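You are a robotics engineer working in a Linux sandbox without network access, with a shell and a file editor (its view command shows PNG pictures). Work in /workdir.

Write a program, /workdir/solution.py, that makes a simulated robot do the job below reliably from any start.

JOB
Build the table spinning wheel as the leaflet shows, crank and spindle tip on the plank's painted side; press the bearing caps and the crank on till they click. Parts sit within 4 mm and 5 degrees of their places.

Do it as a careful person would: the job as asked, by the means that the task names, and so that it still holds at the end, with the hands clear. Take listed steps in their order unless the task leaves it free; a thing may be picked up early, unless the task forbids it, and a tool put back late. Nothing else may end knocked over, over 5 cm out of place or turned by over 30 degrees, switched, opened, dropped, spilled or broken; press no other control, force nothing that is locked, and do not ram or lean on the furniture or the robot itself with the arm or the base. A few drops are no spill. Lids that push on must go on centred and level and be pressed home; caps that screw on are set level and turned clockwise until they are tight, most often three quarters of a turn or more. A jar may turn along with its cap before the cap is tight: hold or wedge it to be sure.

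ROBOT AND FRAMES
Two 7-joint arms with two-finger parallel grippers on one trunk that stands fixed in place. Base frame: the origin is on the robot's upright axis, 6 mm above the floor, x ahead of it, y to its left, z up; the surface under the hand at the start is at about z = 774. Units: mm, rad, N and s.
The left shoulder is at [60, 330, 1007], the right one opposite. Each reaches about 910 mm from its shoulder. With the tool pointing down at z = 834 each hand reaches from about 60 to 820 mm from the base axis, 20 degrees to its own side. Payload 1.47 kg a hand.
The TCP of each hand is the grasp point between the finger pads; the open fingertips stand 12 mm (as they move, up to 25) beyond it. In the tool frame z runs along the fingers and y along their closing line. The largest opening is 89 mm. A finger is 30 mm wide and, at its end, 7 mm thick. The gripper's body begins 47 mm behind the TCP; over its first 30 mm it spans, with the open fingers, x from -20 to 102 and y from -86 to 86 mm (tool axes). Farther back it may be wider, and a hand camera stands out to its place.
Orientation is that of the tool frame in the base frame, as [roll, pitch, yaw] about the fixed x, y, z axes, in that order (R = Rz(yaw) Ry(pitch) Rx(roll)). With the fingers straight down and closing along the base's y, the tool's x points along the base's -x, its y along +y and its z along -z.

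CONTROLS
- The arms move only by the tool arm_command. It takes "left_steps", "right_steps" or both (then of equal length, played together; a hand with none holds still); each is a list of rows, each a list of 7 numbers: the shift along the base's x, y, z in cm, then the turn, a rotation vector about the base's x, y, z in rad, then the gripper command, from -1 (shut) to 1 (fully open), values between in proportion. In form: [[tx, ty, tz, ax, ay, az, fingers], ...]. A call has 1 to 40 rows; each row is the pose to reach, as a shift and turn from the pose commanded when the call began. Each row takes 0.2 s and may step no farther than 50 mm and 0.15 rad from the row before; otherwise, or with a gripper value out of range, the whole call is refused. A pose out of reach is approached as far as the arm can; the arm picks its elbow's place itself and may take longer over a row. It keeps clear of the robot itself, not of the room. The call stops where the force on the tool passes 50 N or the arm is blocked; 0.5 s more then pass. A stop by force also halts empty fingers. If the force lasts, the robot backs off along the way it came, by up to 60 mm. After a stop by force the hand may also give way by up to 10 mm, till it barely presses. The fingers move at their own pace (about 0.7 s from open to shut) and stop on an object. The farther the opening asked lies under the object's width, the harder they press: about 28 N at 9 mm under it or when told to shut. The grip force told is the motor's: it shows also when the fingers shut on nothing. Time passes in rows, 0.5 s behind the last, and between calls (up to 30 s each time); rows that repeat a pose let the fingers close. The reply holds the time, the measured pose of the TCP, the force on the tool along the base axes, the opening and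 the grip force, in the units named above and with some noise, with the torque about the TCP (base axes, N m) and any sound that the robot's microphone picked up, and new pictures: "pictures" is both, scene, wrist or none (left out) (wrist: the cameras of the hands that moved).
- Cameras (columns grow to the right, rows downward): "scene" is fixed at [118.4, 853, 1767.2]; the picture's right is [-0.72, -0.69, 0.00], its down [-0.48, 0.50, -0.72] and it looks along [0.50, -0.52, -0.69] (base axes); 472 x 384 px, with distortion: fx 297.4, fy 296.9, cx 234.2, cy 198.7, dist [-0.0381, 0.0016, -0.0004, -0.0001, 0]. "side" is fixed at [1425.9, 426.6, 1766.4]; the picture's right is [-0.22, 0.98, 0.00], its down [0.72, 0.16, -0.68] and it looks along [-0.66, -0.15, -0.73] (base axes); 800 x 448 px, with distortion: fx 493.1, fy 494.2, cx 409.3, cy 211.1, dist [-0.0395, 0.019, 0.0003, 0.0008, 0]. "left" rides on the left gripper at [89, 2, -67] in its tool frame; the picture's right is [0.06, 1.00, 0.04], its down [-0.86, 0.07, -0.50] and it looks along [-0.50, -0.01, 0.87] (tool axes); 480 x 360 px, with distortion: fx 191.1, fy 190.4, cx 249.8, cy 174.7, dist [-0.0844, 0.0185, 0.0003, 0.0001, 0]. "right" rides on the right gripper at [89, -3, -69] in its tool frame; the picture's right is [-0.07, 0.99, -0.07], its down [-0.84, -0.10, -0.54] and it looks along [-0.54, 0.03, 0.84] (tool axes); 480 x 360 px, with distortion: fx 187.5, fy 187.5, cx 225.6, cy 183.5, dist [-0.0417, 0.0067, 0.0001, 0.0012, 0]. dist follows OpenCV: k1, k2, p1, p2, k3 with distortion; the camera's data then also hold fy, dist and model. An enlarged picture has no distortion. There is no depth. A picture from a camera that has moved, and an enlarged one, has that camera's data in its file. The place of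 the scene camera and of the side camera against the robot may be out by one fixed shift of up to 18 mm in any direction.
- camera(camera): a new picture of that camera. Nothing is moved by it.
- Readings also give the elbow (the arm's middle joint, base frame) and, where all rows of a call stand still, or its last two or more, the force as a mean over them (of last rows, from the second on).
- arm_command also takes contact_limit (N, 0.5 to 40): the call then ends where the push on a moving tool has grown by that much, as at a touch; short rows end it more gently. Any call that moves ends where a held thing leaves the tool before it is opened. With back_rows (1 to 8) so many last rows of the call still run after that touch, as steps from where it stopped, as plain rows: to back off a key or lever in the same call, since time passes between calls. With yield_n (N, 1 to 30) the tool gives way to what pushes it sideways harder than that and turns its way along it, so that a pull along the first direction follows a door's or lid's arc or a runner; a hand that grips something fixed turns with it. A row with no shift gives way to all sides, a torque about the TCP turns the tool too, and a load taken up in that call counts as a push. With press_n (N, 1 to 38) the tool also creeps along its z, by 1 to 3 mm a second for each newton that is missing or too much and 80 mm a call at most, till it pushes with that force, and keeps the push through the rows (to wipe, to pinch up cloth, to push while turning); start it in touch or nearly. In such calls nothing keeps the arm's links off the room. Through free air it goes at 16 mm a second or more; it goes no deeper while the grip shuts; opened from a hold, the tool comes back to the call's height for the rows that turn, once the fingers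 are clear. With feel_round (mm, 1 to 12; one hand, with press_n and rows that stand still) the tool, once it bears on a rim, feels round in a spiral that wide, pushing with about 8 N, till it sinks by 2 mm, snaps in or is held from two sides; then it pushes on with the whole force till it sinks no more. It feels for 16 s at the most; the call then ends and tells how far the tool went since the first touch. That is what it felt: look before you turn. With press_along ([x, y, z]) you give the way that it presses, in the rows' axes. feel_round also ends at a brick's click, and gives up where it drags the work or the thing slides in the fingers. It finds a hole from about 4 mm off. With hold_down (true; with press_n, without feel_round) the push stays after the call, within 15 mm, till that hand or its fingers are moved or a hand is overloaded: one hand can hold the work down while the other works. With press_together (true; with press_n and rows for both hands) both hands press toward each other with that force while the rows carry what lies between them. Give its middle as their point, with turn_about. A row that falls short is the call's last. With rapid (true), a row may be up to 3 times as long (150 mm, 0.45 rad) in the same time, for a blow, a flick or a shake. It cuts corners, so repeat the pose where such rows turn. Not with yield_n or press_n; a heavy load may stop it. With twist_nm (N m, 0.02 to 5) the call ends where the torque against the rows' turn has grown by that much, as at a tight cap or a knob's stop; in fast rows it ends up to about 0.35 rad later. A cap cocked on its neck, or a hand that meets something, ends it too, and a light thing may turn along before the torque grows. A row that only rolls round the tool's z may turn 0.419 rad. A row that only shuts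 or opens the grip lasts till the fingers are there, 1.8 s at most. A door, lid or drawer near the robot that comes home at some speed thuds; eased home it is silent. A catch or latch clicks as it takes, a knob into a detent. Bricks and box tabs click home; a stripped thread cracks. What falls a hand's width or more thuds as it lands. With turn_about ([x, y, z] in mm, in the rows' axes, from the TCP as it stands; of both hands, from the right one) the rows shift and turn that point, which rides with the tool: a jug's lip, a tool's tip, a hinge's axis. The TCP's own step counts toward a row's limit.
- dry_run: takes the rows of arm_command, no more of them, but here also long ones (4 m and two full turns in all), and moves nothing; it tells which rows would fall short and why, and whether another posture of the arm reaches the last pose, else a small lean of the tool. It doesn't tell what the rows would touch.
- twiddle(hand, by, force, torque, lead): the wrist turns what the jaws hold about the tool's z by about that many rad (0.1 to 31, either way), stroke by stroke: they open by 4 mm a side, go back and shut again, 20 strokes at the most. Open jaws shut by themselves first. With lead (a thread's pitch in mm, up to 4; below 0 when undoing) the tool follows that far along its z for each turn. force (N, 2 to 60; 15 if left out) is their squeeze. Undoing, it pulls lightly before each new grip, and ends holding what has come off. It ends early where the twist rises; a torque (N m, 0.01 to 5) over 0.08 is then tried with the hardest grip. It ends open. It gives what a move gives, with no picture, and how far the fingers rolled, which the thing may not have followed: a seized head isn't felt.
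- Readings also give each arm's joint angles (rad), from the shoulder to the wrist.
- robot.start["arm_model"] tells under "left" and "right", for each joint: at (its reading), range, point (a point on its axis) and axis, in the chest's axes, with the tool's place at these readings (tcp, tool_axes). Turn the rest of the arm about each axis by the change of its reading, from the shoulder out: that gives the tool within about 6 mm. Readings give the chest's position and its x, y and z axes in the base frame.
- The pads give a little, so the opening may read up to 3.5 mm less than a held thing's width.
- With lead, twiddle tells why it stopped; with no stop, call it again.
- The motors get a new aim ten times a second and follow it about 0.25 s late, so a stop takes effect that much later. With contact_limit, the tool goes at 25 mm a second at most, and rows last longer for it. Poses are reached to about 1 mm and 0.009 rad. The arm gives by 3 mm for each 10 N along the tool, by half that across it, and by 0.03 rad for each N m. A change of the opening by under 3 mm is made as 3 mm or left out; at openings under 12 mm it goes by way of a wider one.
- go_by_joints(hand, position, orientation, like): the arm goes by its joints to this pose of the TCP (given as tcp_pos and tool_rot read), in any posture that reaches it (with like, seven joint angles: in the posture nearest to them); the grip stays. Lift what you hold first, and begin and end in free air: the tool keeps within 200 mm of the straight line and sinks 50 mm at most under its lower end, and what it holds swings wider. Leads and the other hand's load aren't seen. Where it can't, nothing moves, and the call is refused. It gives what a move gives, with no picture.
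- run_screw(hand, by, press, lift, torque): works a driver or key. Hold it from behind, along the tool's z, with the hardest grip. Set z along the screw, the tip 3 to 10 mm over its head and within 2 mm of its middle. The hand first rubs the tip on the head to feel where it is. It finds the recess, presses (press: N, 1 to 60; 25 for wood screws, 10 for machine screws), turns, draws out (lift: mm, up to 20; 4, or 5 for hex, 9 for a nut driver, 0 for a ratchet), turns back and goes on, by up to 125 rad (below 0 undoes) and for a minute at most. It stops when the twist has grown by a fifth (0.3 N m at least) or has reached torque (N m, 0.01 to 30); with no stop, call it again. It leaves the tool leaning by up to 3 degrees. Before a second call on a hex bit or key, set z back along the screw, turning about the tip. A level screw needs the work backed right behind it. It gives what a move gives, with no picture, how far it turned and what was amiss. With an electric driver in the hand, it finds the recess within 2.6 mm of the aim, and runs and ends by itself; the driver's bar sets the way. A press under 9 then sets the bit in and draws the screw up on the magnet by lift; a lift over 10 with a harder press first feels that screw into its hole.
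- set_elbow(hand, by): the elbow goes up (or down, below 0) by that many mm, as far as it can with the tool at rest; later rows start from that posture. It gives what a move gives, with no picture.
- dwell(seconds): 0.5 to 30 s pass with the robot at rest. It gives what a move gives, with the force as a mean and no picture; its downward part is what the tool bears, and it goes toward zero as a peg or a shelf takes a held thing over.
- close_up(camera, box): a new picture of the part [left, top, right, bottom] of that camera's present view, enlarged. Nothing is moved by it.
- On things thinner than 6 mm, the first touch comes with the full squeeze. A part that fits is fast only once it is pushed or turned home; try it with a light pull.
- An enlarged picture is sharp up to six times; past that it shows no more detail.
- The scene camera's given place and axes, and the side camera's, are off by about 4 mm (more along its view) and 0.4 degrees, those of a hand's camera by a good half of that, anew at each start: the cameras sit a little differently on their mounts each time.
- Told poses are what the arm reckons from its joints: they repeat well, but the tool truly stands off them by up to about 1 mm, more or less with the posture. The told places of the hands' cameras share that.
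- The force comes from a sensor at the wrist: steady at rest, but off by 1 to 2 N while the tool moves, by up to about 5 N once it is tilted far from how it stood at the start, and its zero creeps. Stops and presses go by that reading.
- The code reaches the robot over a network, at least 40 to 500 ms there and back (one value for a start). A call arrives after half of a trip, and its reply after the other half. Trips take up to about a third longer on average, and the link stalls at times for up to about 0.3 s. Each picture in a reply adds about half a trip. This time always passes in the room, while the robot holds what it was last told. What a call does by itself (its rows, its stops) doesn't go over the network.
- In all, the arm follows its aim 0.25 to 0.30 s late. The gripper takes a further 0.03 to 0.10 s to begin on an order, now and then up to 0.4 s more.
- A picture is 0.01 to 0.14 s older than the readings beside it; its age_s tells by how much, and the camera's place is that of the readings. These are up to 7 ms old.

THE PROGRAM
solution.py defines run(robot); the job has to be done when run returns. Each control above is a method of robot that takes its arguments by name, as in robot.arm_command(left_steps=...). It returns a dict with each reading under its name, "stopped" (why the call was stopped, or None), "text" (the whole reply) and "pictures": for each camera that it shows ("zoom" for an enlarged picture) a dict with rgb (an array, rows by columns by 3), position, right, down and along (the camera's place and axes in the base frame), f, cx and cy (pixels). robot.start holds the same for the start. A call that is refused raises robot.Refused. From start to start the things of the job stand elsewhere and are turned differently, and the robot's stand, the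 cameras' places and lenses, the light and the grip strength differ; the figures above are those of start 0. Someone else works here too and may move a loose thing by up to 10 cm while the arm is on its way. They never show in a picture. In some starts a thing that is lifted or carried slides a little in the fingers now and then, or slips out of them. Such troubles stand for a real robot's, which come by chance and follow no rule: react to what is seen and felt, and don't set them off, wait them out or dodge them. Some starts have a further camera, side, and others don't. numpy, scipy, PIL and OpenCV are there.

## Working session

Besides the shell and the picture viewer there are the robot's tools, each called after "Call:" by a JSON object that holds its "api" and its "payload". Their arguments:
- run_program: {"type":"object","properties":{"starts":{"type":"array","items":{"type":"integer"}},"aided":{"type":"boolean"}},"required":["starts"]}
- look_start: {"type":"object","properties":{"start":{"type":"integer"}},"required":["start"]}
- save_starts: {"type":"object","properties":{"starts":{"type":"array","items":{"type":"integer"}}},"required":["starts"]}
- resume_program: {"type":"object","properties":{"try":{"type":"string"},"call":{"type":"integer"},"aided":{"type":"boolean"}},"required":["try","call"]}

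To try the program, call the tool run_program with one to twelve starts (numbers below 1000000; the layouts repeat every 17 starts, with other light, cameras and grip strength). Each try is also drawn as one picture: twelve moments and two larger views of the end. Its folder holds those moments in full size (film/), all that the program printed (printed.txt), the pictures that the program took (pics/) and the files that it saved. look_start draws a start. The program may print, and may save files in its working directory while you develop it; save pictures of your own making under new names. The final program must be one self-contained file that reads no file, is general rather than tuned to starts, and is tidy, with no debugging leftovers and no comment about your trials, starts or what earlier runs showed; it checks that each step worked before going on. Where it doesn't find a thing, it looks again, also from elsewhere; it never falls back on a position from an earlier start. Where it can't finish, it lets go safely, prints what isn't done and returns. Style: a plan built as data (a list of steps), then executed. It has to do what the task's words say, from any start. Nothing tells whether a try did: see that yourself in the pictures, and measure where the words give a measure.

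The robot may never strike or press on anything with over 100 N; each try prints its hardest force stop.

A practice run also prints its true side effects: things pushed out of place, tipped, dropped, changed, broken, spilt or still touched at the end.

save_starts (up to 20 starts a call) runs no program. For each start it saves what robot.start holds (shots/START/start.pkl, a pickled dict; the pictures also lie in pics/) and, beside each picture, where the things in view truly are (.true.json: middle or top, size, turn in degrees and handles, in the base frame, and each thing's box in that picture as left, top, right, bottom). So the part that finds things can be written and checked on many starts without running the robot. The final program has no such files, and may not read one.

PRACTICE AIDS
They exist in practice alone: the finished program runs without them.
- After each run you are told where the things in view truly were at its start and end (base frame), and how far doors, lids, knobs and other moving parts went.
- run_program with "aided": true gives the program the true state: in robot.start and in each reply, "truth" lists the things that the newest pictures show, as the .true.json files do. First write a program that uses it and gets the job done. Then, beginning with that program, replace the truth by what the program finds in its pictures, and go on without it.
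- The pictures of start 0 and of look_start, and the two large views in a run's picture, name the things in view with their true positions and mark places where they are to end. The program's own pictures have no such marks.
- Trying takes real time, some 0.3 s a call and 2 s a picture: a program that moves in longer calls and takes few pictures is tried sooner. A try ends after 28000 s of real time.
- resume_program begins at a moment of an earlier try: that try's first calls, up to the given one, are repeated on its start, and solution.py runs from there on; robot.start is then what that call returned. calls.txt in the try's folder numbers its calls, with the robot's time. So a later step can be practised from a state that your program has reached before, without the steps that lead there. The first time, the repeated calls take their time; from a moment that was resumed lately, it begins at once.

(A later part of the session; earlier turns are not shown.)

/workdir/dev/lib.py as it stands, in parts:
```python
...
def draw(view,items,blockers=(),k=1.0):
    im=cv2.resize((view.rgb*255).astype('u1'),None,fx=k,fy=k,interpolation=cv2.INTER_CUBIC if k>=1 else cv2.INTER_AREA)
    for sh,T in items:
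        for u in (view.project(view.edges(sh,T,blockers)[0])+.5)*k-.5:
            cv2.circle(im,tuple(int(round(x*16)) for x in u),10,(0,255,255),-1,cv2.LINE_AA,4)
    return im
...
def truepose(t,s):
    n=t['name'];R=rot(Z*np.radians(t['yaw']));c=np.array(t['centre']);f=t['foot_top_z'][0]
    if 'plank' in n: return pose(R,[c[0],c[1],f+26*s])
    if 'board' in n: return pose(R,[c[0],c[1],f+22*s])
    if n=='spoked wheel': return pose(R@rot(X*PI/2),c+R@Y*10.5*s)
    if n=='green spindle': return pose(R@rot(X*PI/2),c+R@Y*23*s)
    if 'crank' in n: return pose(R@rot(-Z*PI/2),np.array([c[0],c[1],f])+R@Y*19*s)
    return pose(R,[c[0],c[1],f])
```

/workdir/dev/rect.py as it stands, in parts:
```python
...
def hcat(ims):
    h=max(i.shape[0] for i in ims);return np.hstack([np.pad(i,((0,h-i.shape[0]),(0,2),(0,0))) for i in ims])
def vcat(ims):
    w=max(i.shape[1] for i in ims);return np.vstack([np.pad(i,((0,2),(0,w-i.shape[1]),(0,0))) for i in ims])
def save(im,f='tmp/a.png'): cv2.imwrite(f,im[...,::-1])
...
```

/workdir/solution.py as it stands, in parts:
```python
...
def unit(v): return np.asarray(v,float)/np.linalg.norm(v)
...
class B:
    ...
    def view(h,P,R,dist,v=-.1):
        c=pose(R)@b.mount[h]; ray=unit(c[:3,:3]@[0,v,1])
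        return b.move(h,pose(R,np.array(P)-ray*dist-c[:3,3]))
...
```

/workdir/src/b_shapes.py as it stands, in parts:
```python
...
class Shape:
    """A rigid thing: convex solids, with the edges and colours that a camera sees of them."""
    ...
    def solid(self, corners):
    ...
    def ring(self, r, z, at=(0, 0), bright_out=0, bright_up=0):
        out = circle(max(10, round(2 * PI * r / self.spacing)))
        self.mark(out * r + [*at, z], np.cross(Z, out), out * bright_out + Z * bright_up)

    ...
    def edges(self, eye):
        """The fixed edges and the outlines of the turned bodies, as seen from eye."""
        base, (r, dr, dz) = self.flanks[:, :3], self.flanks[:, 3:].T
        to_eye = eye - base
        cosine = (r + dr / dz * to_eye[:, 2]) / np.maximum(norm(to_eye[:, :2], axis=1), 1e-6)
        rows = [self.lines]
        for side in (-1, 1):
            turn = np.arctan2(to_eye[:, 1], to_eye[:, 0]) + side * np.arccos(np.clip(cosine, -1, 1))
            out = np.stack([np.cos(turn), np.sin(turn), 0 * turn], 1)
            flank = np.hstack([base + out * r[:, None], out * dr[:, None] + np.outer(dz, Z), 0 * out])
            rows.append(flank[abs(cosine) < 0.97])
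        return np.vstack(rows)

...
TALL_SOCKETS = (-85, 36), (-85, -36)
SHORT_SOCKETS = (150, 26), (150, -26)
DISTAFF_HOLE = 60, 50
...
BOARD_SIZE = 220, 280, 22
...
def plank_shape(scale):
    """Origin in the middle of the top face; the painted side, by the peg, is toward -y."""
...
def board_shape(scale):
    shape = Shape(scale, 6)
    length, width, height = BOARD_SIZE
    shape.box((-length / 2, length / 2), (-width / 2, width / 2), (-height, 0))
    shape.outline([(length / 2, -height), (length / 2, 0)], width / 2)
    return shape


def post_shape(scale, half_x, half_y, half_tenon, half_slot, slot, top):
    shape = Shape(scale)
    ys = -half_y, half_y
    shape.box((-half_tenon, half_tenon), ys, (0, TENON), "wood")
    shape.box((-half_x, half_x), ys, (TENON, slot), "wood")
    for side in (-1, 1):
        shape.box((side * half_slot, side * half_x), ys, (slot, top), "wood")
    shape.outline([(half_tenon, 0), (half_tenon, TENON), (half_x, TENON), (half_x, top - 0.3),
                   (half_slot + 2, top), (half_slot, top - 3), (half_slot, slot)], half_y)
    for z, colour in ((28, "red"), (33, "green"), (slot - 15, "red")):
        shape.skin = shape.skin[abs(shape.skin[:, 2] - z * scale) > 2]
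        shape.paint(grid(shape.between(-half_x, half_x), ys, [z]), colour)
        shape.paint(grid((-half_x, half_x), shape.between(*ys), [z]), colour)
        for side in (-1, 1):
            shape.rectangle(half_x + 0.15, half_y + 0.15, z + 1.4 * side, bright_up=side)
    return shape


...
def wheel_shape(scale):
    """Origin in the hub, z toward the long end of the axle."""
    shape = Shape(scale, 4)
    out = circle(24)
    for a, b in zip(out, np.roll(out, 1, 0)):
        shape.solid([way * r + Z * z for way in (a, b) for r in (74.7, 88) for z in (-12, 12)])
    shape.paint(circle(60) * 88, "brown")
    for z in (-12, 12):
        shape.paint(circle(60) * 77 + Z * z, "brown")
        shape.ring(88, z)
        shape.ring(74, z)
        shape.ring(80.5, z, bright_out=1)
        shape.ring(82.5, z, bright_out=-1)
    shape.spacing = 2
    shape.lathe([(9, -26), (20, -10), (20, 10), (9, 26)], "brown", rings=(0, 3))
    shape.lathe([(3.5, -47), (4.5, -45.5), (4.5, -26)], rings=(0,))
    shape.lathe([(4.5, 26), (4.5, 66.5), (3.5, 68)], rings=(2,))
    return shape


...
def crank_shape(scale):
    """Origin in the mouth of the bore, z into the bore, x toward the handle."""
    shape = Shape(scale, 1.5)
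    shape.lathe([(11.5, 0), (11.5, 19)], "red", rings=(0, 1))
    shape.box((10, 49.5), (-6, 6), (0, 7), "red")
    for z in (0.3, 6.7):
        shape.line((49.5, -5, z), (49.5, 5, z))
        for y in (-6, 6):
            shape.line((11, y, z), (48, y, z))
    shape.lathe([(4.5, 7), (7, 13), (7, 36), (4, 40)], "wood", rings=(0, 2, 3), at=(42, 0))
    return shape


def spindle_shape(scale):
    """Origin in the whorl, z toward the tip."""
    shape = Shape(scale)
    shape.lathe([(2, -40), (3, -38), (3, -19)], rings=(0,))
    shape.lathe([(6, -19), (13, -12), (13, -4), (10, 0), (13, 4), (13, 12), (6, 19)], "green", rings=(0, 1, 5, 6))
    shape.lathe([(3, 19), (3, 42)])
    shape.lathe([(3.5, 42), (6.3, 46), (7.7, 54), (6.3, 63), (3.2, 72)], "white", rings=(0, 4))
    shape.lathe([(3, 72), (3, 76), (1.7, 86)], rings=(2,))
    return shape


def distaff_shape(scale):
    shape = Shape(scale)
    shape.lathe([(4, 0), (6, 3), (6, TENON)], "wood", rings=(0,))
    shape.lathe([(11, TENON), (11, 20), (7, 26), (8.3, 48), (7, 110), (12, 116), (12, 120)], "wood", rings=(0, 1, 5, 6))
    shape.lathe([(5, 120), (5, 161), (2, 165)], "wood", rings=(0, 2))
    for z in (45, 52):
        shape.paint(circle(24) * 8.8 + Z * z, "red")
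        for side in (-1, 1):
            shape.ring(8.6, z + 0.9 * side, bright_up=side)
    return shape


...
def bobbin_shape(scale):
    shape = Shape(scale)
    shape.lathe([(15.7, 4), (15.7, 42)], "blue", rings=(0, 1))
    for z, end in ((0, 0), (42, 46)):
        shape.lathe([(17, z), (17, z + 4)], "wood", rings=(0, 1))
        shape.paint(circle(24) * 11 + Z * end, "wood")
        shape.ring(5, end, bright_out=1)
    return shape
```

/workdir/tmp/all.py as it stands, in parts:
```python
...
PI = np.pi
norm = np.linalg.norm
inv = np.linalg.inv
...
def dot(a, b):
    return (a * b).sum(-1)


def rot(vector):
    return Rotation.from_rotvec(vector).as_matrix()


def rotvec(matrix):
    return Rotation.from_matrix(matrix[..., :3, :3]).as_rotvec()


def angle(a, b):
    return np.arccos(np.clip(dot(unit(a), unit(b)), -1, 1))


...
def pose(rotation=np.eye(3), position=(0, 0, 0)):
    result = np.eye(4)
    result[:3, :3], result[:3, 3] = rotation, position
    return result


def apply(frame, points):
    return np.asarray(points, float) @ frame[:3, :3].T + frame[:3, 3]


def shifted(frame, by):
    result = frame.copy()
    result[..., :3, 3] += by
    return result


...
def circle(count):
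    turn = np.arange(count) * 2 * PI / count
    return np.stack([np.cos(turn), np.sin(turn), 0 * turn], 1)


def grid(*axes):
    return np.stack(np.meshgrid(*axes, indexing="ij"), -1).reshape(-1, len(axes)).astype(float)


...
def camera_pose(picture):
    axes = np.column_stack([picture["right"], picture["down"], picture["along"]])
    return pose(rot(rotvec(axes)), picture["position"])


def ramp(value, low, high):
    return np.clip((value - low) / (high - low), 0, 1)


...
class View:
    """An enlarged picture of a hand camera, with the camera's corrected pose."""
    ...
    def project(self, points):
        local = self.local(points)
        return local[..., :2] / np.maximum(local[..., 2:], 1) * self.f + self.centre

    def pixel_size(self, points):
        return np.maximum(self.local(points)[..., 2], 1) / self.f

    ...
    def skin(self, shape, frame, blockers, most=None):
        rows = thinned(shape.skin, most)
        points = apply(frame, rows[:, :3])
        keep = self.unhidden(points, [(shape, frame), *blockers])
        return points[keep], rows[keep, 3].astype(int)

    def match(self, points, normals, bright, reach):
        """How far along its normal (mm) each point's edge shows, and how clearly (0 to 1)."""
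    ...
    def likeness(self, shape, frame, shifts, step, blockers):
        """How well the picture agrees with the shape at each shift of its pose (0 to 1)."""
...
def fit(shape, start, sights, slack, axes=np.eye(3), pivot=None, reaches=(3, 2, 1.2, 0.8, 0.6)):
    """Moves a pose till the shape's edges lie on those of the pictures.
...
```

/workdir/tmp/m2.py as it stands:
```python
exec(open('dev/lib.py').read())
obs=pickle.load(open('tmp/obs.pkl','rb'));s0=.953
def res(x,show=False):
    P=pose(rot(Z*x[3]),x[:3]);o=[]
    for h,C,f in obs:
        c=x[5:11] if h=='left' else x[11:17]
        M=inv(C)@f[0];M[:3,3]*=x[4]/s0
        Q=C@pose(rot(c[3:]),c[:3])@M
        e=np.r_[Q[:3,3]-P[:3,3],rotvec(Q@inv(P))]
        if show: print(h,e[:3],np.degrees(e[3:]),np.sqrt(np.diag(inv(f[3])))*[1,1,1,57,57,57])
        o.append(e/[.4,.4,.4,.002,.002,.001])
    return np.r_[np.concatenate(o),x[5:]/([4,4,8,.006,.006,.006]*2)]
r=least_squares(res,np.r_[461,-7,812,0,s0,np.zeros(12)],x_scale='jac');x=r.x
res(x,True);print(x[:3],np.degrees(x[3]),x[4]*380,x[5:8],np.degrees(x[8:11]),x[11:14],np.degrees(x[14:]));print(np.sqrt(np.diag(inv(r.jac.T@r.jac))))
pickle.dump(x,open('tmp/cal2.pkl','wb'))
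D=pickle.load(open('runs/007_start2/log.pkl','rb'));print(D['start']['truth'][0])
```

```bash
cd /workdir; sed -i 's/return np.r_\[np.concatenate(o),/return np.r_[np.concatenate(o),(x[4]-.9535)*2000,/' tmp/m2.py; python3 tmp/m2.py >/dev/null
cat > dev/refine.py <<'EOF'
import re as _re
def refine(fn,groups,skip=(),extra=()):
    """groups: list of (scale, pose, sights, slack). Every distinct number in the function's source is a parameter."""
    src=open('/workdir/src/b_shapes.py').read()
    code=''.join(_re.search(r'def %s\(.*?\n\n\n'%f,src,_re.S).group(0) for f in (*extra,fn))
    keep={}
    def hide(m): k='@'+'abcdefghijklmnopqrstuvwxyz'[len(keep)%26]*(1+len(keep)//26)+'@';keep[k]=m.group(0);return k
    code=_re.sub(r'rings=\([^)]*\)|circle\(\d+\)|\(-1, 1\)|bright_\w+=-?1|Shape\(.*\)|spacing = \d|np.roll\(.*\)|shape.skin.*|"""[^"]*"""',hide,code)
    pat=r'(?<![\w.])\d+\.?\d*'
    nums=[n for n in dict.fromkeys(_re.findall(pat,code)) if float(n)!=0 and float(n) not in skip]
    def build(n,s):
        c=_re.sub(pat,lambda m:repr(float(n)+1e-4) if m.group(0)==n else m.group(0),code)
        for k,v in keep.items(): c=c.replace(k,v)
        g=dict(globals());g['Shape']=lambda s,sp=2.0:Shape(s,sp*1.0037);exec(c.replace('spacing = 2','spacing = 2.007'),g);return g[fn](s)
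    cache={};A=[];b=[];W=[];pri=[1/1.0]*len(nums)
    for gi,(s,T,sights,slack) in enumerate(groups):
        if s not in cache: cache[s]=[build(n,s) for n in [None]+nums]
        S=cache[s];pri+=list(1/np.array(slack))
        for v,bl in sights:
            eye=apply(inv(T),v.eye);E=[x.edges(eye)[:,:3] for x in S]
            p,n,br=v.edges(S[0],T,bl)
            if not len(p) or len({len(e) for e in E})>1: continue
            idx=cKDTree(apply(T,E[0])).query(p)[1];gap,c=v.match(p,n,br,.8)
            push=np.column_stack([n,-dot(n,(v.project(p)-v.centre)/v.f)])@v.pose[:3,:3].T
            J=np.zeros((len(p),len(nums)+6*len(groups)),'f4')
            for k,e in enumerate(E[1:]): J[:,k]=dot(push,(e-E[0])[idx]@T[:3,:3].T)/1e-4
            J[:,len(nums)+6*gi:len(nums)+6*gi+6]=np.column_stack([push,np.cross(p-T[:3,3],push)])
            A.append(J);b.append(gap);W.append(c/(.09+v.pixel_size(p)**2))
    A=np.vstack(A);b=np.concatenate(b);W=np.concatenate(W);x=np.zeros(A.shape[1])
    for t in(1,.7,.5,.4,.3,.3,.3):
        w=(W/(1+((b-A@x)/t)**2)**2).astype('f4');H=(A.T*w)@A+np.diag(pri)**2;x=np.linalg.solve(H,A.T@(w*b))
    sd=np.sqrt(np.diag(inv(H)))
    print(fn,'  '.join(f'{n}>{float(n)+d:.2f}'+('?' if e>.15 else '') for n,d,e in zip(nums,x,sd) if e<.5))
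EOF
cat > src/d_gripper.py <<'EOF'
# ---------------------------------------------------------------------------- the gripper

FULL_OPENING = 89.0


def fingertip(opening):
    """How far the fingertips stand beyond the TCP; they swing on links 55 mm long."""
    return np.sqrt(55 ** 2 - (opening / 2 - 8.9) ** 2) - 30


def gripper_boxes(opening):
    """The hand as boxes (x range, y range, z range) in the tool frame; the first six are the fingers."""
    tip, pad = fingertip(opening), opening / 2
    finger = [((-15, 15), (pad, pad + 7), (tip - 38, tip)),
              ((-8, 8), (pad + 7, pad + 14), (tip - 50, tip - 8)),
              ((-15, 15), (pad + 4, pad + 19), (tip - 53, tip - 38)),
              ((-15, 15), (pad + 6, pad + 28), (tip - 62, tip - 49)),
              ((-12, 12), (pad + 8, pad + 49 - opening / 13), (tip - 85, tip - 58)),
              ((-15, 15), (10, max(pad + 8, 26)), (-50, tip - 50))]
    boxes = [(xs, (side * ys[0], side * ys[1]), zs) for xs, ys, zs in finger for side in (-1, 1)]
    return boxes + [((-21, 21), (-50, 50), (-75, -47)),
                    ((-29, 29), (-51, 51), (-105, -75)),
                    ((-38, 38), (-51, 51), (-150, -105)),
                    ((-56, -29), (-18, 18), (-118, -78)),
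                    ((78, 112), (-17, 17), (-96, -59)),
                    ((38, 85), (-8, 8), (-125, -85)),
                    ((-46, 46), (-46, 46), (-290, -150))]


def gripper_shape(opening):
    shape = Shape()
    for box in gripper_boxes(opening)[:13]:
        shape.solid(grid(*[(min(span) - 1, max(span) + 1) for span in box]))
    return shape


EOF
cat > tmp/m.py <<'EOF'
exec(open('dev/lib.py').read());exec(open('dev/refine.py').read())
D=pickle.load(open('runs/007_start2/log.pkl','rb'));L=D['log'];s=.9535
x=pickle.load(open('tmp/cal2.pkl','rb'));fix={'left':pose(rot(x[8:11]),x[5:8]),'right':pose(rot(x[14:]),x[11:14])}
T={}
for t in D['start']['truth']: T.setdefault(t['name'],t)
ims=[]
for n,fn in[('tall post','tall_post'),('bearing cap','cap'),('spoked wheel','wheel'),('short post','short_post'),('red crank','crank'),('green spindle','spindle'),('distaff','distaff'),('dressed wool cone','cone'),('blue yarn bobbin','bobbin')]:
    fn+='_shape';sh=globals()[fn](s);T0=truepose(T[n],s);ls=[l for l in L if l['tag'].startswith(n)];h=ls[0]['cam']
    S=[(View(l['pic'],fix[l['cam']]),[(gripper_shape(l['w'][k]),l['tcp'][k]) for k in l['w']]) for l in ls]
    t0=time.time();sl=[5,5,.5,.005,.005,.1];f=fit(sh,T0,S[:2],sl);print(n,(f.pose-T0)[:3,3],np.degrees(rotvec(f.pose@inv(T0))),f.support,f.seen,time.time()-t0)
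    G=[(s,f.pose,S[:2],sl)];ims.append(draw(S[0][0],[(sh,f.pose)],S[0][1])[:,80:400])
    if 'cap' not in n:
        rel=inv(ls[1]['tcp'][h])@f.pose;SS=[]
        for (v,bl),l in zip(S[2:],ls[2:]):
            g=fit(sh,l['tcp'][h]@rel,[(v,bl)],[1,1,1,.02,.02,.02]);G.append((s,g.pose,[(v,bl)],[.3,.3,.3,.02,.02,.02]))
            print('    ',(g.pose-l['tcp'][h]@rel)[:3,3],round(g.support,2),end='')
            if l is ls[3]: ims.append(draw(v,[(sh,g.pose)],bl)[:,80:400] if 'crank' not in n else draw(v,[(sh,g.pose)],bl)[:,160:])
        print()
    refine(fn,G,extra=('post_shape',) if 'post' in n else ())
save(vcat([hcat(ims[k:k+6]) for k in range(0,len(ims),6)]))
EOF
python3 tmp/m.py
```

```text
tall post [ 0.04  0.64 -0.55] [ 0.05 -0.04  0.7 ] 0.7609021797315362 582 0.021201610565185547
     [ 0.04 -0.8  -0.58] 0.76     [ 1.61 -0.65  1.04] 0.84     [ 0.44 -0.09  0.85] 0.86
tall_post_shape 0.3>0.52?  2>2.29?  3>2.80?  28>28.49?  33>33.44?  15>15.10  0.15>0.23  1.4>1.55  8>7.97  10>10.06  5.7>5.08?  122>121.73?  138>137.81?
bearing cap [ 0.11  0.92 -0.23] [0.01 0.06 0.32] 0.8143172401532128 407 0.020148754119873047
cap_shape 19>19.51?  8>8.00  14>13.16?  6.5>6.64  5>5.16  25>24.00?
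spoked wheel [2.01 0.56 0.1 ] [-0.    0.01  0.7 ] 0.8139256519759644 392 0.048172950744628906
     [-0.81  0.31 -0.26] 0.8     [ 0.8  -0.65 -0.25] 0.66     [-0.03  0.94 -0.39] 0.72
wheel_shape 88>87.84  12>11.98  74>74.84  80.5>80.55  82.5>82.42  9>8.95  26>26.25  3.5>3.58?  47>47.79?  4.5>4.72
short post [0.09 0.73 0.07] [ 0.02 -0.09  0.03] 0.6800682842438607 636 0.020596981048583984
     [0.17 0.21 0.13] 0.74     [ 0.97 -0.33  2.13] 0.83     [-0.02 -0.14  2.41] 0.81
short_post_shape 0.3>-0.35?  2>2.29?  28>28.20  33>33.21  0.15>0.20  1.4>1.49  11>10.90  6>6.05  7>6.96  3.7>3.07?  79>78.47?
red crank [-1.11 -0.66 -0.15] [0.11 0.05 1.1 ] 0.6131700339136403 432 0.01898813247680664
     [ 0.18  0.39 -0.15] 0.67     [-0.49 -0.92 -0.78] 0.84     [-1.1  -0.09 -0.5 ] 0.71
crank_shape 11.5>11.36  19>18.83  49.5>49.02?  6>5.91  7>7.00  0.3>0.12  6.7>6.69  4.5>4.40?  13>13.39?  36>36.06?  4>3.96  40>40.00?  42>42.23
green spindle [ 0.67 -0.29 -0.16] [ 0.   -0.01  0.67] 0.6129738913649427 420 0.020032405853271484
     [-0.11  0.07 -0.37] 0.61     [-0.22  0.13  0.87] 0.7     [-0.91  0.14  0.68] 0.56
spindle_shape 2>2.37?  40>40.90?  3>3.01  19>18.86  6>6.73  13>12.82  12>12.95  10>10.29?  42>41.77?  3.5>3.97?  6.3>6.30?  7.7>7.80?  3.2>3.25?  72>71.60?  1.7>1.87?  86>85.89?
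distaff [-0.46 -0.53 -0.33] [ 0.18  0.08 -0.01] 0.7111391193121186 614 0.021683454513549805
     [0.67 0.62 0.18] 0.7     [-0.32  0.61  0.87] 0.57     [-0.67  0.12  0.8 ] 0.57
distaff_shape 4>4.25?  6>6.14?  11>10.95  20>19.85?  7>6.83  8.3>8.62  12>11.88  116>115.17?  120>119.01?  5>4.85  2>2.26?  165>165.53?  45>44.88?  52>51.91?  8.6>8.73?  0.9>0.93
dressed wool cone [-0.62 -2.62  0.43] [-0.03 -0.01  0.  ] 0.41998730296486175 326 0.01732802391052246
     [0.77 0.95 0.07] 0.55     [-1.56  0.02 -1.15] 0.7     [-0.86 -0.91 -1.68] 0.77
cone_shape 15.5>15.32?  21.5>21.62?  23>23.39?  22>22.59?  27>27.03  19>19.17?  13>13.11?  22.6>23.06  1.3>1.42  6>5.52  29>28.60
blue yarn bobbin [-0.72  0.61 -1.21] [0.2  0.07 0.01] 0.8674920194237818 443 0.021168231964111328
     [ 0.85  0.44 -0.59] 0.88     [0.56 0.39 0.54] 0.93     [-0.81  1.06  0.4 ] 0.95
bobbin_shape 15.7>15.65  4>4.11  42>41.90  46>46.04?  17>17.04  5>5.86
```

View /workdir/tmp/a.png

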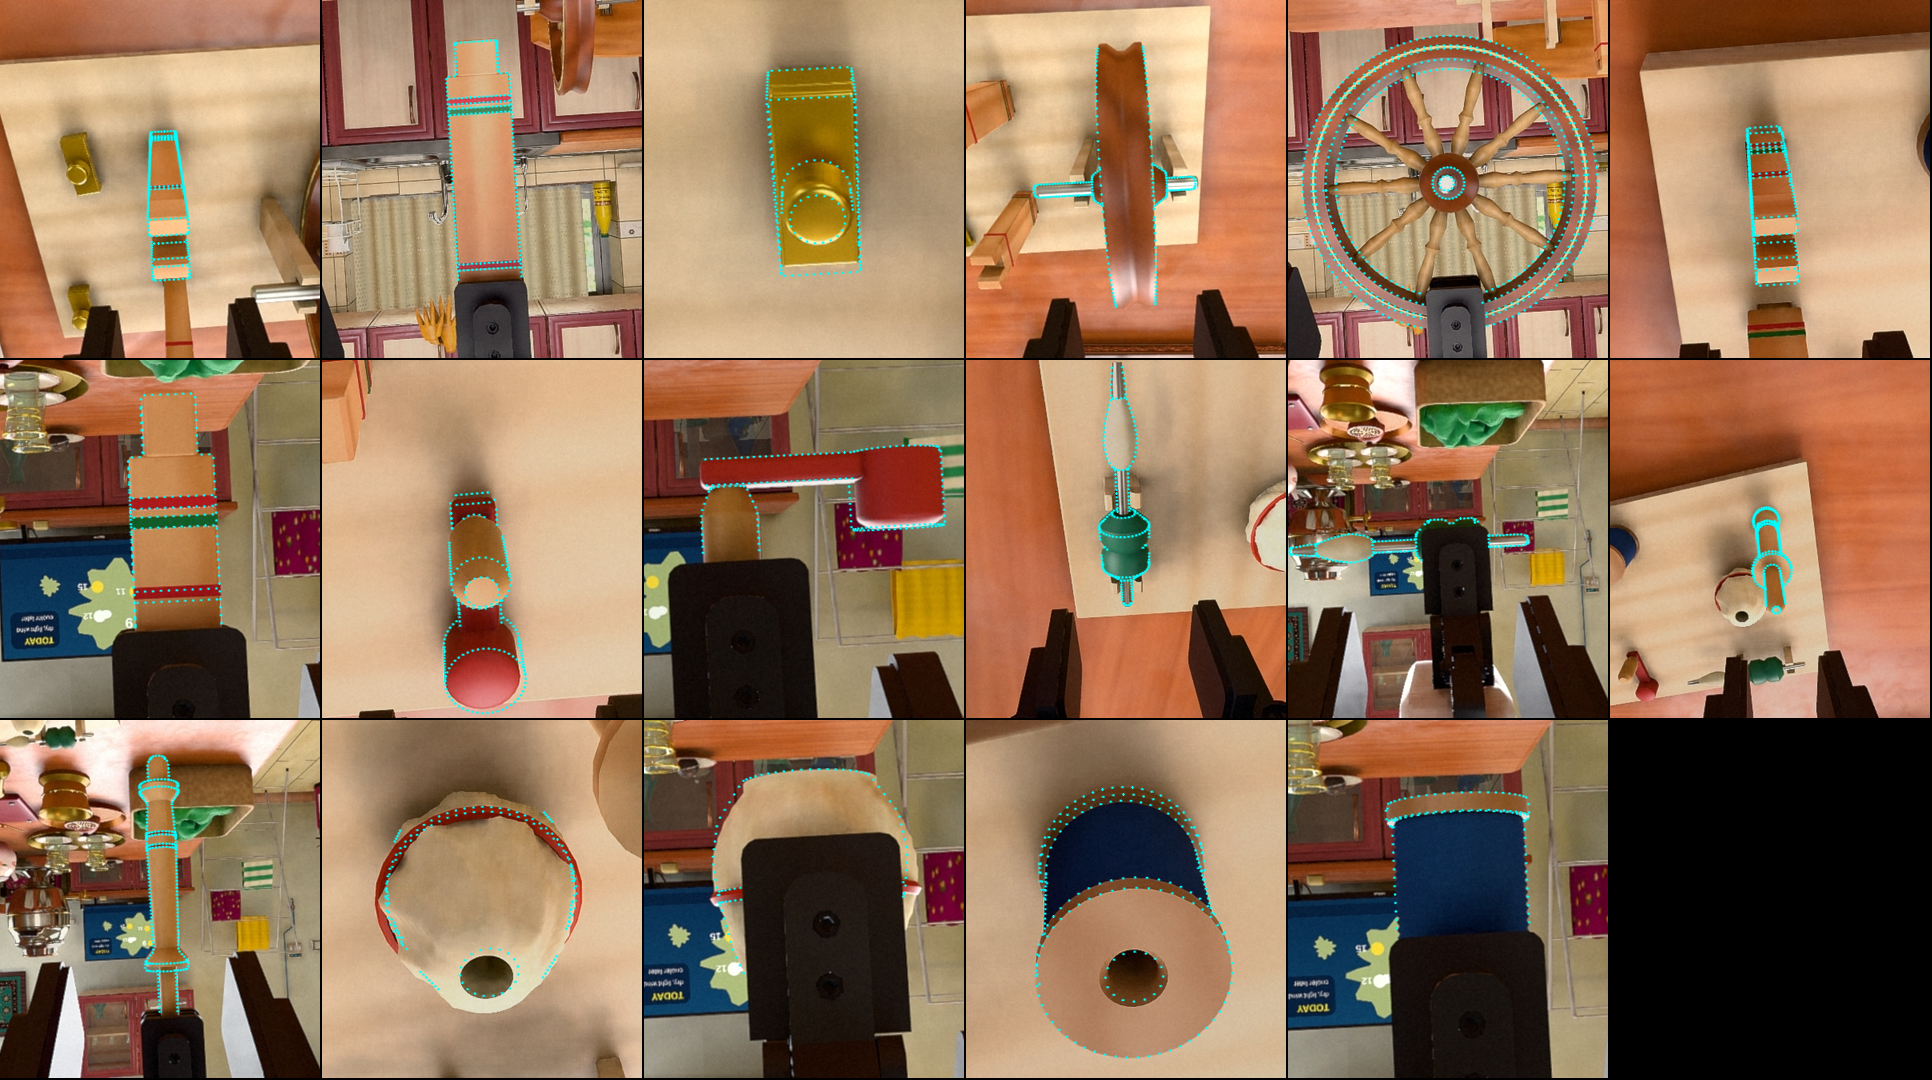

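```bash
cd /workdir; python3 - <<'EOF'
s=open('src/b_shapes.py').read()
for a,b in [('(28, "red"), (33, "green")','(28.2, "red"), (33.2, "green")'),('half_x + 0.15, half_y + 0.15, z + 1.4','half_x + 0.2, half_y + 0.2, z + 1.5'),('ring(74, z)','ring(75, z)'),('74.7, 88','75.7, 88'),
('[(3.5, -47), (4.5, -45.5), (4.5, -26)]','[(3.5, -49), (5, -47.5), (5, -26)]'),('[(4.5, 26), (4.5, 66.5), (3.5, 68)]','[(5, 26), (5, 64.5), (3.5, 66)]'),('shape.ring(5, end','shape.ring(6, end'),
('[(6, -19), (13, -12), (13, -4), (10, 0), (13, 4), (13, 12), (6, 19)]','[(7, -19), (13, -12.9), (13, -4), (10, 0), (13, 4), (13, 12.9), (7, 19)]'),('[(2, -40), (3, -38)','[(2, -41), (3, -39)'),('(8.3, 48), (7, 110), (12, 116), (12, 120)','(8.6, 48), (6.9, 110), (12, 115), (12, 119)'),('(5, 120)','(5, 119)'),('49.5','49'),
('[(11.5, 0), (11.5, 19)], "red", rings=(0, 1)','[(10.3, 0), (11.5, 1.2), (11.5, 17.5), (10.1, 19)], "red", rings=(0, 3)'),
('''    for side in (-1, 1):
        shape.ring(22.6, 27 + 1.3 * side, bright_up=side)
        shape.ring(6, 29 + 29 * side, bright_out=1)
''','''    shape.ring(23.3, 26.1)
    shape.ring(22.1, 28.2, bright_up=1)
    shape.ring(6.5, 0, bright_out=1)
    shape.ring(5.4, 58, bright_out=1)
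''')]:
    assert a in s,a; s=s.replace(a,b)
open('src/b_shapes.py','w').write(s)
EOF
sed -i 's/R@Y\*10.5\*s/R@Y*8.5*s/' dev/lib.py
cat > src/e_arm.py <<'EOF'
# ---------------------------------------------------------------------------- the arms

UPPER_ARM, ELBOW_OFFSET, FOREARM, FOREARM_OFFSET, WRIST_OFFSET, HAND_LENGTH = 293, 52.5, 342.5, 77.5, 76, 246.8
LONGEST_STRETCH = 640
DOWN = np.diag([1.0, -1.0, -1.0])
Posture = namedtuple("Posture", "stretch bend roll radial wrist elbow")


class Trouble(Exception):
    """Something did not go as planned; the step may be tried again."""


class Dropped(Trouble):
    """The part has left the fingers."""


class Arm:
    """One arm with its gripper and camera. All arms share the newest readings."""

    def __init__(self, robot, name, readings):
        self.robot, self.name, self.readings = robot, name, readings
        self.side = 1 if name == "left" else -1
        self.shoulder = np.add(readings["chest position"], robot.start["arm_model"][name]["point"][0])
        self.lens = robot.start["pictures"].get(name) or robot.camera(camera=name)["pictures"][name]
        self.mount = inv(self.pose) @ camera_pose(self.lens)
        self.correction = np.eye(4)
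        self.asked_opening = self.opening
        self.load = None

    def reading(self, what):
        return np.array(self.readings[f"{self.name}_{what}"], float)

    @property
    def pose(self):
        return pose(Rotation.from_euler("xyz", self.reading("tool_rot")).as_matrix(), self.reading("tcp_pos"))

    @property
    def opening(self):
        return float(self.reading("gripper_width"))

    def posture(self, tools):
        """The arm's posture, elbow up, for one tool pose or many."""
        x, z, position = (tools[..., :3, k] for k in (0, 2, 3))
        upper, fore = np.hypot(UPPER_ARM, ELBOW_OFFSET), np.hypot(FOREARM, FOREARM_OFFSET)
        flange = position - HAND_LENGTH * z - self.shoulder
        forearm = unit(flange * [1, 1, 0])
        for _ in range(7):
            radial = unit(forearm - dot(forearm, z)[..., None] * z)
            wrist = flange - WRIST_OFFSET * radial
            stretch, out = norm(wrist, axis=-1), unit(wrist * [1, 1, 0])
            corner = np.arccos(np.clip((fore ** 2 + stretch ** 2 - upper ** 2) / (2 * fore * stretch), -1, 1))
            slope = (angle(wrist, Z) + corner)[..., None]
            lean = slope + np.arctan2(FOREARM_OFFSET, FOREARM)
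            forearm = out * np.sin(lean) + Z * np.cos(lean)
        elbow = wrist - fore * (out * np.sin(slope) + Z * np.cos(slope))
        roll = np.arctan2(dot(np.cross(radial, x), z), dot(radial, x))
        return Posture(stretch, angle(forearm, z), roll, radial, wrist + self.shoulder, elbow + self.shoulder)

    def strain(self, tools):
        """A cost for awkward postures; infinite where the pose is out of reach."""
        posture = self.posture(tools)
        cost = (0.1 * abs(posture.roll) + 3 * np.maximum(abs(posture.roll) - 2.6, 0)
                + 0.02 * np.maximum(posture.stretch - 610, 0) + 2 * np.maximum(0.7 - posture.bend, 0))
        reached = ((posture.stretch < LONGEST_STRETCH) & (posture.bend > 0.3) & (posture.bend < 2.8)
                   & (norm((posture.wrist - self.shoulder)[..., :2], axis=-1) > 190) & (posture.wrist[..., 0] > 170))
        return np.where(reached, cost, np.inf)

    def sweep(self, stations, wound=None):
        """Closely spaced poses through the stations, with the wrist rolling the way its joint allows."""
        rolls = self.posture(np.array(stations)).roll
        if wound is not None:
            rolls[0] += 2 * PI * round((wound - rolls[0]) / (2 * PI))
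        path = [stations[0][None]]
        for a, b, roll_a, roll_b in zip(stations, stations[1:], rolls, rolls[1:]):
            distance = norm((b - a)[:3, 3])
            count = int(max(distance / 12, (abs(roll_b - roll_a) + 2 * angle(a[:3, 2], b[:3, 2])) / 0.07)) + 1
            share = np.arange(1, count + 1) / count
            tools = a + (b - a) * share[:, None, None]
            z = tools[:, :3, 2] = unit(tools[:, :3, 2])
            roll, radial = (roll_a + (roll_b - roll_a) * share)[:, None], self.posture(tools).radial
            tools[:, :3, 0] = radial * np.cos(roll) + np.cross(z, radial) * np.sin(roll)
            tools[:, :3, 1] = np.cross(z, tools[:, :3, 0])
            path.append(tools)
        return np.concatenate(path)

    @property
    def wound(self):
        return -self.side * self.reading("joint angles")[6]

    def command(self, rows, **options):
        """Plays rows of shift (mm) and turn from the commanded pose."""
        fingers = float(np.clip(2 * self.asked_opening / FULL_OPENING - 1, -1, 1))
        steps = [[*(np.array(row) / [10, 10, 10, 1, 1, 1]).tolist(), fingers] for row in rows]
        return self.digest(self.robot.arm_command(**{f"{self.name}_steps": steps}, **options))

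    def digest(self, reply):
        self.readings.update(reply)
        if self.load and self.opening < 0.4 * self.load.width:
            raise Dropped(f"the {self.load.part.kind.name} left the fingers")
        return reply

    def follow(self, path, pace=35.0, turn_pace=0.13):
        """Moves through the poses in free air, by at most so much a row."""
        path = np.array([self.pose, *path])
        turns = rotvec(path[1:] @ inv(path[:-1]))
        lengths = np.maximum(norm(np.diff(path[:, :3, 3], axis=0), axis=1) / pace, norm(turns, axis=1) / turn_pace)
        marks = np.r_[0, np.cumsum(lengths + 1e-9)]
        ease = min(0.5, marks[-1] / 3)
        stops = np.r_[np.linspace(ease, marks[-1] - ease, int(marks[-1] - 2 * ease) + 2), marks[-1]]
        poses = []
        for place in np.interp(stops, marks, np.arange(len(marks))):
            k = min(int(place), len(turns) - 1)
            share = place - k
            poses.append(pose(rot(turns[k] * share) @ path[k, :3, :3], (path[k] + (path[k + 1] - path[k]) * share)[:3, 3]))
        base = path[0]
        for first in range(0, len(poses), 40):
            chunk = poses[first:first + 40]
            reply = self.command([np.r_[(tool - base)[:3, 3], rotvec(tool @ inv(base))] for tool in chunk])
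            base = chunk[-1]
            if reply["stopped"]:
                raise Trouble(reply["stopped"])
            if "out of reach" in reply["text"]:
                raise Trouble(f"the {self.name} arm fell short")

    def nudge(self, by, pace=20.0, **options):
        count = min(40, int(norm(by) / pace) + 1)
        return self.command([np.r_[np.multiply(by, (k + 1) / count), 0, 0, 0] for k in range(count)], **options)

    def settle(self, target, point=(0, 0, 0)):
        """Goes to a pose nearby and corrects it till the given point of the tool frame is right."""
        for _ in range(3):
            if (norm(apply(target, point) - apply(self.pose, point)) < 0.3
                    and norm(rotvec(target @ inv(self.pose))) < 0.008):
                return
            self.follow([target], pace=15)

    def grip(self, opening):
        self.asked_opening = min(opening, FULL_OPENING)
        return self.command(np.zeros((2, 6)))

    def unwind(self):
        """Brings the elbow back over the line from shoulder to wrist; only in free air."""
        posture, joints = self.posture(self.pose), self.reading("joint angles")
        out = unit((posture.wrist - self.shoulder) * [1, 1, 0])
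        upper = posture.elbow - self.shoulder
        like = [-self.side * np.arctan2(out[1], out[0]),
                np.arctan2(upper @ out, upper[2]) - np.arctan2(ELBOW_OFFSET, UPPER_ARM),
                0, joints[3], 0, posture.bend, -self.side * np.clip(posture.roll, -2.9, 2.9)]
        self.digest(self.robot.go_by_joints(hand=self.name, position=self.reading("tcp_pos").tolist(),
                                            orientation=self.reading("tool_rot").tolist(),
                                            like=[float(joint) for joint in like]))

    def look(self, points, margin=6.0):
        """An enlarged picture that takes in the points and so many mm round them."""
        camera, lens = self.pose @ self.mount @ self.correction, self.lens
        local = apply(inv(camera), np.atleast_2d(points))
        local = np.vstack([local + way * margin for way in circle(4)])
        slopes = np.clip(local[:, :2] / np.maximum(local[:, 2:], 10), -1.4, 1.4)
        squared = dot(slopes, slopes)[:, None]
        k1, k2 = lens.get("dist", (0, 0))[:2]
        pixels = slopes * (1 + k1 * squared + k2 * squared ** 2) * lens["f"] + [lens["cx"], lens["cy"]]
        size = np.array(lens["rgb"].shape[1::-1])
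        low, high = np.clip(pixels.min(0), 0, size), np.clip(pixels.max(0), 0, size)
        half = size / 2 * max(((high - low) / size).max(), 1 / 6)
        middle = np.clip((low + high) / 2, half, size - half)
        box = np.rint(np.r_[middle - half, middle + half]).astype(int).tolist()
        return View(self.robot.close_up(camera=self.name, box=box)["pictures"]["zoom"], self.correction)

    def viewpoints(self, target, distance):
        """Tool poses from which the camera has the target in its free field at that distance."""
        choices = grid(np.arange(24) * PI / 12, np.arange(-0.8, 0.5, 0.2), (-0.35, 0, 0.35), (-0.45, -0.1))
        tools = np.tile(np.eye(4), (len(choices), 1, 1))
        tools[:, :3, :3] = Rotation.from_euler("ZYX", choices[:, :3]).as_matrix() @ DOWN
        seen_at = apply(self.mount, unit(np.outer(choices[:, 3], Y) + Z) * distance)
        tools[:, :3, 3] = target - np.einsum("nij,nj->ni", tools[:, :3, :3], seen_at)
        return tools[np.isfinite(self.strain(tools))]


EOF
cat > src/f_finding.py <<'EOF'
# ---------------------------------------------------------------------------- plank and boards

SOCKETS = np.array([*TALL_SOCKETS, *SHORT_SOCKETS, DISTAFF_HOLE], float)


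def plan_view(view, image, centre, half, cell):
    """The image as seen straight from above on the level of centre, and the place of each cell."""
    steps = np.arange(-half, half, cell)
    places = (grid(steps, steps, [0]) + centre).reshape(len(steps), len(steps), 3)
    pixels = view.project(places).astype(np.float32)
    return cv2.remap(image, pixels, None, cv2.INTER_LINEAR, borderMode=cv2.BORDER_REPLICATE), places


def spot_plank(view, centre, scale):
    """A rough pose of the plank from its five dark sockets in bright frames, or None."""
    light, places = plan_view(view, np.ascontiguousarray(view.lab[..., 0]), centre, 450, 1.5)
    frames = cv2.dilate(light, np.ones((6, 6)))
    around = np.sort([np.roll(frames, np.rint(way[:2] * 7).astype(int), (0, 1)) for way in circle(8)], axis=0)[1]
    hole = cv2.GaussianBlur(light, (0, 0), 2.2)
    contrast = cv2.GaussianBlur((around - hole) / (around + 15), (0, 0), 1)
    peaks = np.argwhere((contrast == cv2.dilate(contrast, np.ones((11, 11)))) & (contrast > 0.2))
    peaks = peaks[np.argsort(-contrast[tuple(peaks.T)])[:60]]
    spots, pattern = places[tuple(peaks.T)] @ [1, 1j, 0], SOCKETS @ [1, 1j] * scale
    best, found = 3.5, None
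    for a, b in itertools.permutations(spots, 2):
        gain = (b - a) / (pattern[3] - pattern[0])
        if 0.85 < abs(gain) < 1.15:
            matched = spots[abs((a + gain * (pattern - pattern[0]))[:, None] - spots).argmin(1)]
            gain, origin = np.polyfit(pattern, matched, 1)
            miss = abs(gain * pattern + origin - matched).max()
            if miss < best:
                position = view.eye + ([origin.real, origin.imag, centre[2]] - view.eye) / abs(gain)
                best, found = miss, pose(rot(Z * np.angle(gain)), position)
    return found


def spot_board(view, centre, scale):
    """The pose of the rectangle of a board's size that is most clearly yellower than its surroundings."""
    yellow = np.arctan2(view.lab[..., 2] - view.lab[..., 1], view.lab[..., 2] + view.lab[..., 1] + 8)
    yellow = np.clip(yellow, 0, 0.7) * ramp(view.lab[..., 2], 4, 12) * ramp(view.lab[..., 0], 20, 45)
    yellow, places = plan_view(view, yellow.astype(np.float32), centre, 420, 3)
    steps = np.arange(-66, 67) * 3.0
    half = np.array(BOARD_SIZE[:2]) * scale / 2
    best = -np.inf, None
    for yaw in np.radians(np.arange(0, 180, 2)):
        local = (grid(steps, steps, [0]) @ rot(Z * yaw))[:, :2]
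        outside = (abs(local) - half).max(1).reshape(len(steps), -1)
        inner, outer = (outside < 0) & (outside > -18), (outside > 0) & (outside < 18)
        score = cv2.filter2D(yellow, -1, inner / inner.sum() - outer / outer.sum(), borderType=cv2.BORDER_CONSTANT)
        if score.max() > best[0]:
            best = score.max(), pose(rot(Z * yaw), places[np.unravel_index(score.argmax(), score.shape)])
    return best[1]


Sighting = namedtuple("Sighting", "arm camera plank scale information")


def calibrate(sightings, arms):
    """The plank's pose and size and the cameras' true seats, from views of the plank by both hands."""
    arm_noise = np.diag([0.3, 0.3, 0.3, 0.0007, 0.0007, 0.0007]) ** 2
    whiteners = [inv(np.linalg.cholesky(inv(seen.information) + arm_noise)) for seen in sightings]

    def unpack(x):
        seats = {arm: pose(rot(seat[3:]), seat[:3]) for arm, seat in zip(arms, x[5:].reshape(-1, 6))}
        return pose(rot(Z * x[3]), x[:3]), x[4], seats

    def misses(x):
        plank, scale, seats = unpack(x)
        rows = [x[5:] / ([4, 4, 8, 0.006, 0.006, 0.006] * len(arms))]
        for seen, whiten in zip(sightings, whiteners):
            found = seen.camera @ seats[seen.arm] @ pose(seen.plank[:3, :3], seen.plank[:3, 3] * scale / seen.scale)
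            rows.append(whiten @ np.r_[(found - plank)[:3, 3], rotvec(found @ inv(plank))])
        return np.concatenate(rows)

    last = sightings[-1].camera @ sightings[-1].plank
    start = np.r_[last[:3, 3], np.arctan2(last[1, 0], last[0, 0]), sightings[-1].scale, np.zeros(6 * len(arms))]
    solution = least_squares(misses, start, x_scale="jac")
    return *unpack(solution.x), abs(solution.fun).max()


EOF
cat > dev/rec.py <<'EOF'


# ---- dev recorder
import pickle as _pk, traceback as _tb
LOG=[]; TAG=['']; NOTE=[]
np.set_printoptions(precision=2,suppress=True,linewidth=200)
class Rec:
    def __init__(s,r): s._r=r; s.start=r.start; s.Refused=r.Refused; s.last=dict(r.start)
    def __getattr__(s,n):
        def f(**k):
            try: r=getattr(s._r,n)(**k)
            except s.Refused as e:
                print('   ##refused',n,e); raise
            s.last.update(r); L=s.last
            LOG.append(dict(n=len(LOG)+1,call=n,args=k,tag=TAG[0],cam=k.get('camera'),text=r['text'],truth=r.get('truth') if r.get('pictures') else None,
                tcp={h:pose(Rotation.from_euler('xyz',L[h+'_tool_rot']).as_matrix(),L[h+'_tcp_pos']) for h in('left','right')},w={h:L[h+'_gripper_width'] for h in('left','right')},q={h:L[h+'_joint angles'] for h in('left','right')}))
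            if n not in('close_up','camera'):
                x=[l for l in r['text'].split('\n') if not re.match(r'(left_|right_|chest|clock|(left|right) joints allow|stops so far)',l)]
                if x: print('   #%d'%len(LOG),' | '.join(x)[:420].replace('the commanded pose','cp').replace('the force on the tool','F'))
            return r
        return f
_run=run
def run(robot):
    try: _run(Rec(robot))
    except Exception: print(_tb.format_exc()[-1500:])
    finally:
        _pk.dump(dict(start={k:v for k,v in robot.start.items()},log=LOG,note=NOTE),open('log.pkl','wb'))
        print(' '*3000)
EOF
cat >> dev/lib.py <<'EOF'
import json,os
def loadrun(d):
    D=pickle.load(open(d+'/log.pkl','rb'));D['dir']=d
    F=sorted(glob.glob(d+'/pics/*_zoom.png'),key=lambda f:int(os.path.basename(f).split('_')[0]))
    for l,f in zip([l for l in D['log'] if l['call']=='close_up'],F): l['file']=f
    return D
def loadpic(f):
    p={k:np.array(v) for k,v in json.load(open(f[:-4]+'.json')).items()};p['rgb']=cv2.imread(f)[...,::-1].copy();return p
def grippers(l): return [(gripper_shape(l['w'][k]),l['tcp'][k]) for k in l['w']]
EOF
cat > dev/exp1.py <<'EOF'
def run(robot):
    R=dict(robot.start); arms=[Arm(robot,n,R) for n in('left','right')]
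    def go(a,T):
        if abs(a.reading('joint angles')[2])>1.6 and a.pose[2,3]>1050: print('unwind',a.reading('joint angles'));a.unwind();print(a.reading('joint angles'))
        p=a.sweep([a.pose,T],a.wound); q=p.copy(); q[:,2,3]=np.maximum(q[:,2,3],1060)
        a.follow([*q,T])
    park=lambda a:go(a,pose(rot(Z*a.side*.6)@DOWN,[470,640*a.side,1130]))
    S=[];s=.96;P=None
    park(arms[1])
    for a in arms:
        TAG[0]='overview'
        go(a,pose(rot(-Y*.45)@DOWN,[520,120*a.side,1170]));c=np.array([560,20,805.]);v=a.look(c,300)
        Q=spot_plank(v,c,s);print(Q if Q is None else Q[:3,3]);P=P if Q is None else Q
        TAG[0]='calib';sh=plank_shape(s)
        for dist,roll,tilt in((520,0,0),(340,-2.1,.0),(330,-.8,-.6),(330,.8,.3),(340,2.1,-.3)):
            V=a.viewpoints(P[:3,3],dist);po=a.posture(V)
            cost=a.strain(V)+2*abs(po.roll-roll)+2*abs(-V[:,2,0]-tilt)+np.where((V[:,2,3]<1050)|(V[:,0,3]>700)|(V[:,0,3]<330)|((V@a.mount)[:,2,3]<1060),99,0)
            try: go(a,V[cost.argmin()])
            except Trouble as e: print(e)
            pts=apply(P,np.c_[SOCKETS,np.zeros(5)]*s);vs=[a.look(pts[:2],30),a.look(pts[2:],30)]
            sft=grid(np.arange(-20,21),np.arange(-20,21),[0]);best=(-1,)
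            for dz in range(-24,25,4):
                Q=shifted(P,unit(P[:3,3]-vs[0].eye)*dz);sc=sum(v.likeness(sh,Q,sft,1.5,[]) for v in vs)
                if sc.max()>best[0]: best=sc.max(),shifted(Q,sft[sc.argmax()])
            f=fit(sh,best[1],[(v,[]) for v in vs],[10,10,10,.02,.02,.05],pivot=np.zeros(3),reaches=(4,3,2,1,.7,.7))
            S.append(Sighting(a,vs[0].told,inv(vs[0].pose)@f.pose,sh.scale,f.information))
            P,s,seats,worst=calibrate(S,arms);a.correction=seats[a];sh=plank_shape(s)
            print(a.name,'cost %.1f'%cost.min(),'sup %.2f'%f.support,P[:3,3],'%.1f'%(s*380),'%.1f'%worst,seats[a][:3,3])
        park(a)
    for a in arms:a.correction=seats[a]
    NOTE.append(dict(P=P,s=s,fix={a.name:a.correction for a in arms}))
    T={}
    for t in robot.start['truth']: T.setdefault(t['name'],t)
    t=T['spinning wheel plank'];print('RESULT',P[:3,3]-[*t['centre'][:2],t['foot_top_z'][0]+26*s],s*380-t['size'][0])
    for a in arms:
        TAG[0]='boardview'
        go(a,pose(rot(-Y*.45)@DOWN,[560,340*a.side,1170]));c=np.array([640,340*a.side,P[2,3]-4*s]);v=a.look(c,270)
        B=spot_board(v,c,s);bs=board_shape(s);TAG[0]='board';v=a.look(apply(B,bs.corners),25)
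        f=fit(bs,B,[(v,[])],[10,10,2,.001,.001,.1],reaches=(8,6,4,2,1,1));B=f.pose;print('board',B[:3,3],f.support,B[2,3]-P[2,3]);NOTE.append(B)
        if a.side<0:
            TAG[0]='leaflet';go(a,pose(rot(-Y*.3)@rot(Z*2.7)@DOWN,[540,-260,1120]));a.look([900,-270,900],210)
        for n,t in T.items():
            c=np.array(t['centre'])
            if c[1]*a.side>0 and n.split()[-1] in('cap','cone','wheel','post','crank','spindle'):
                for roll in(-1.9,1.0):
                    V=a.viewpoints(c,300 if c[2]<870 else 250);po=a.posture(V)
                    cost=a.strain(V)+2*abs(po.roll-roll)+2*abs(-V[:,2,0]-.2)+np.where((V[:,2,3]<1045)|((V@a.mount)[:,0,3]>760)|((V@a.mount)[:,2,3]<1050),99,0)
                    if cost.min()>50: continue
                    try: go(a,V[cost.argmin()])
                    except Trouble as e: print(e)
                    TAG[0]=n;a.look(c,max(t['size'])*.62)
        park(a)
EOF
cat src/*.py dev/exp1.py dev/rec.py > solution.py
```

```text
(no output)
```

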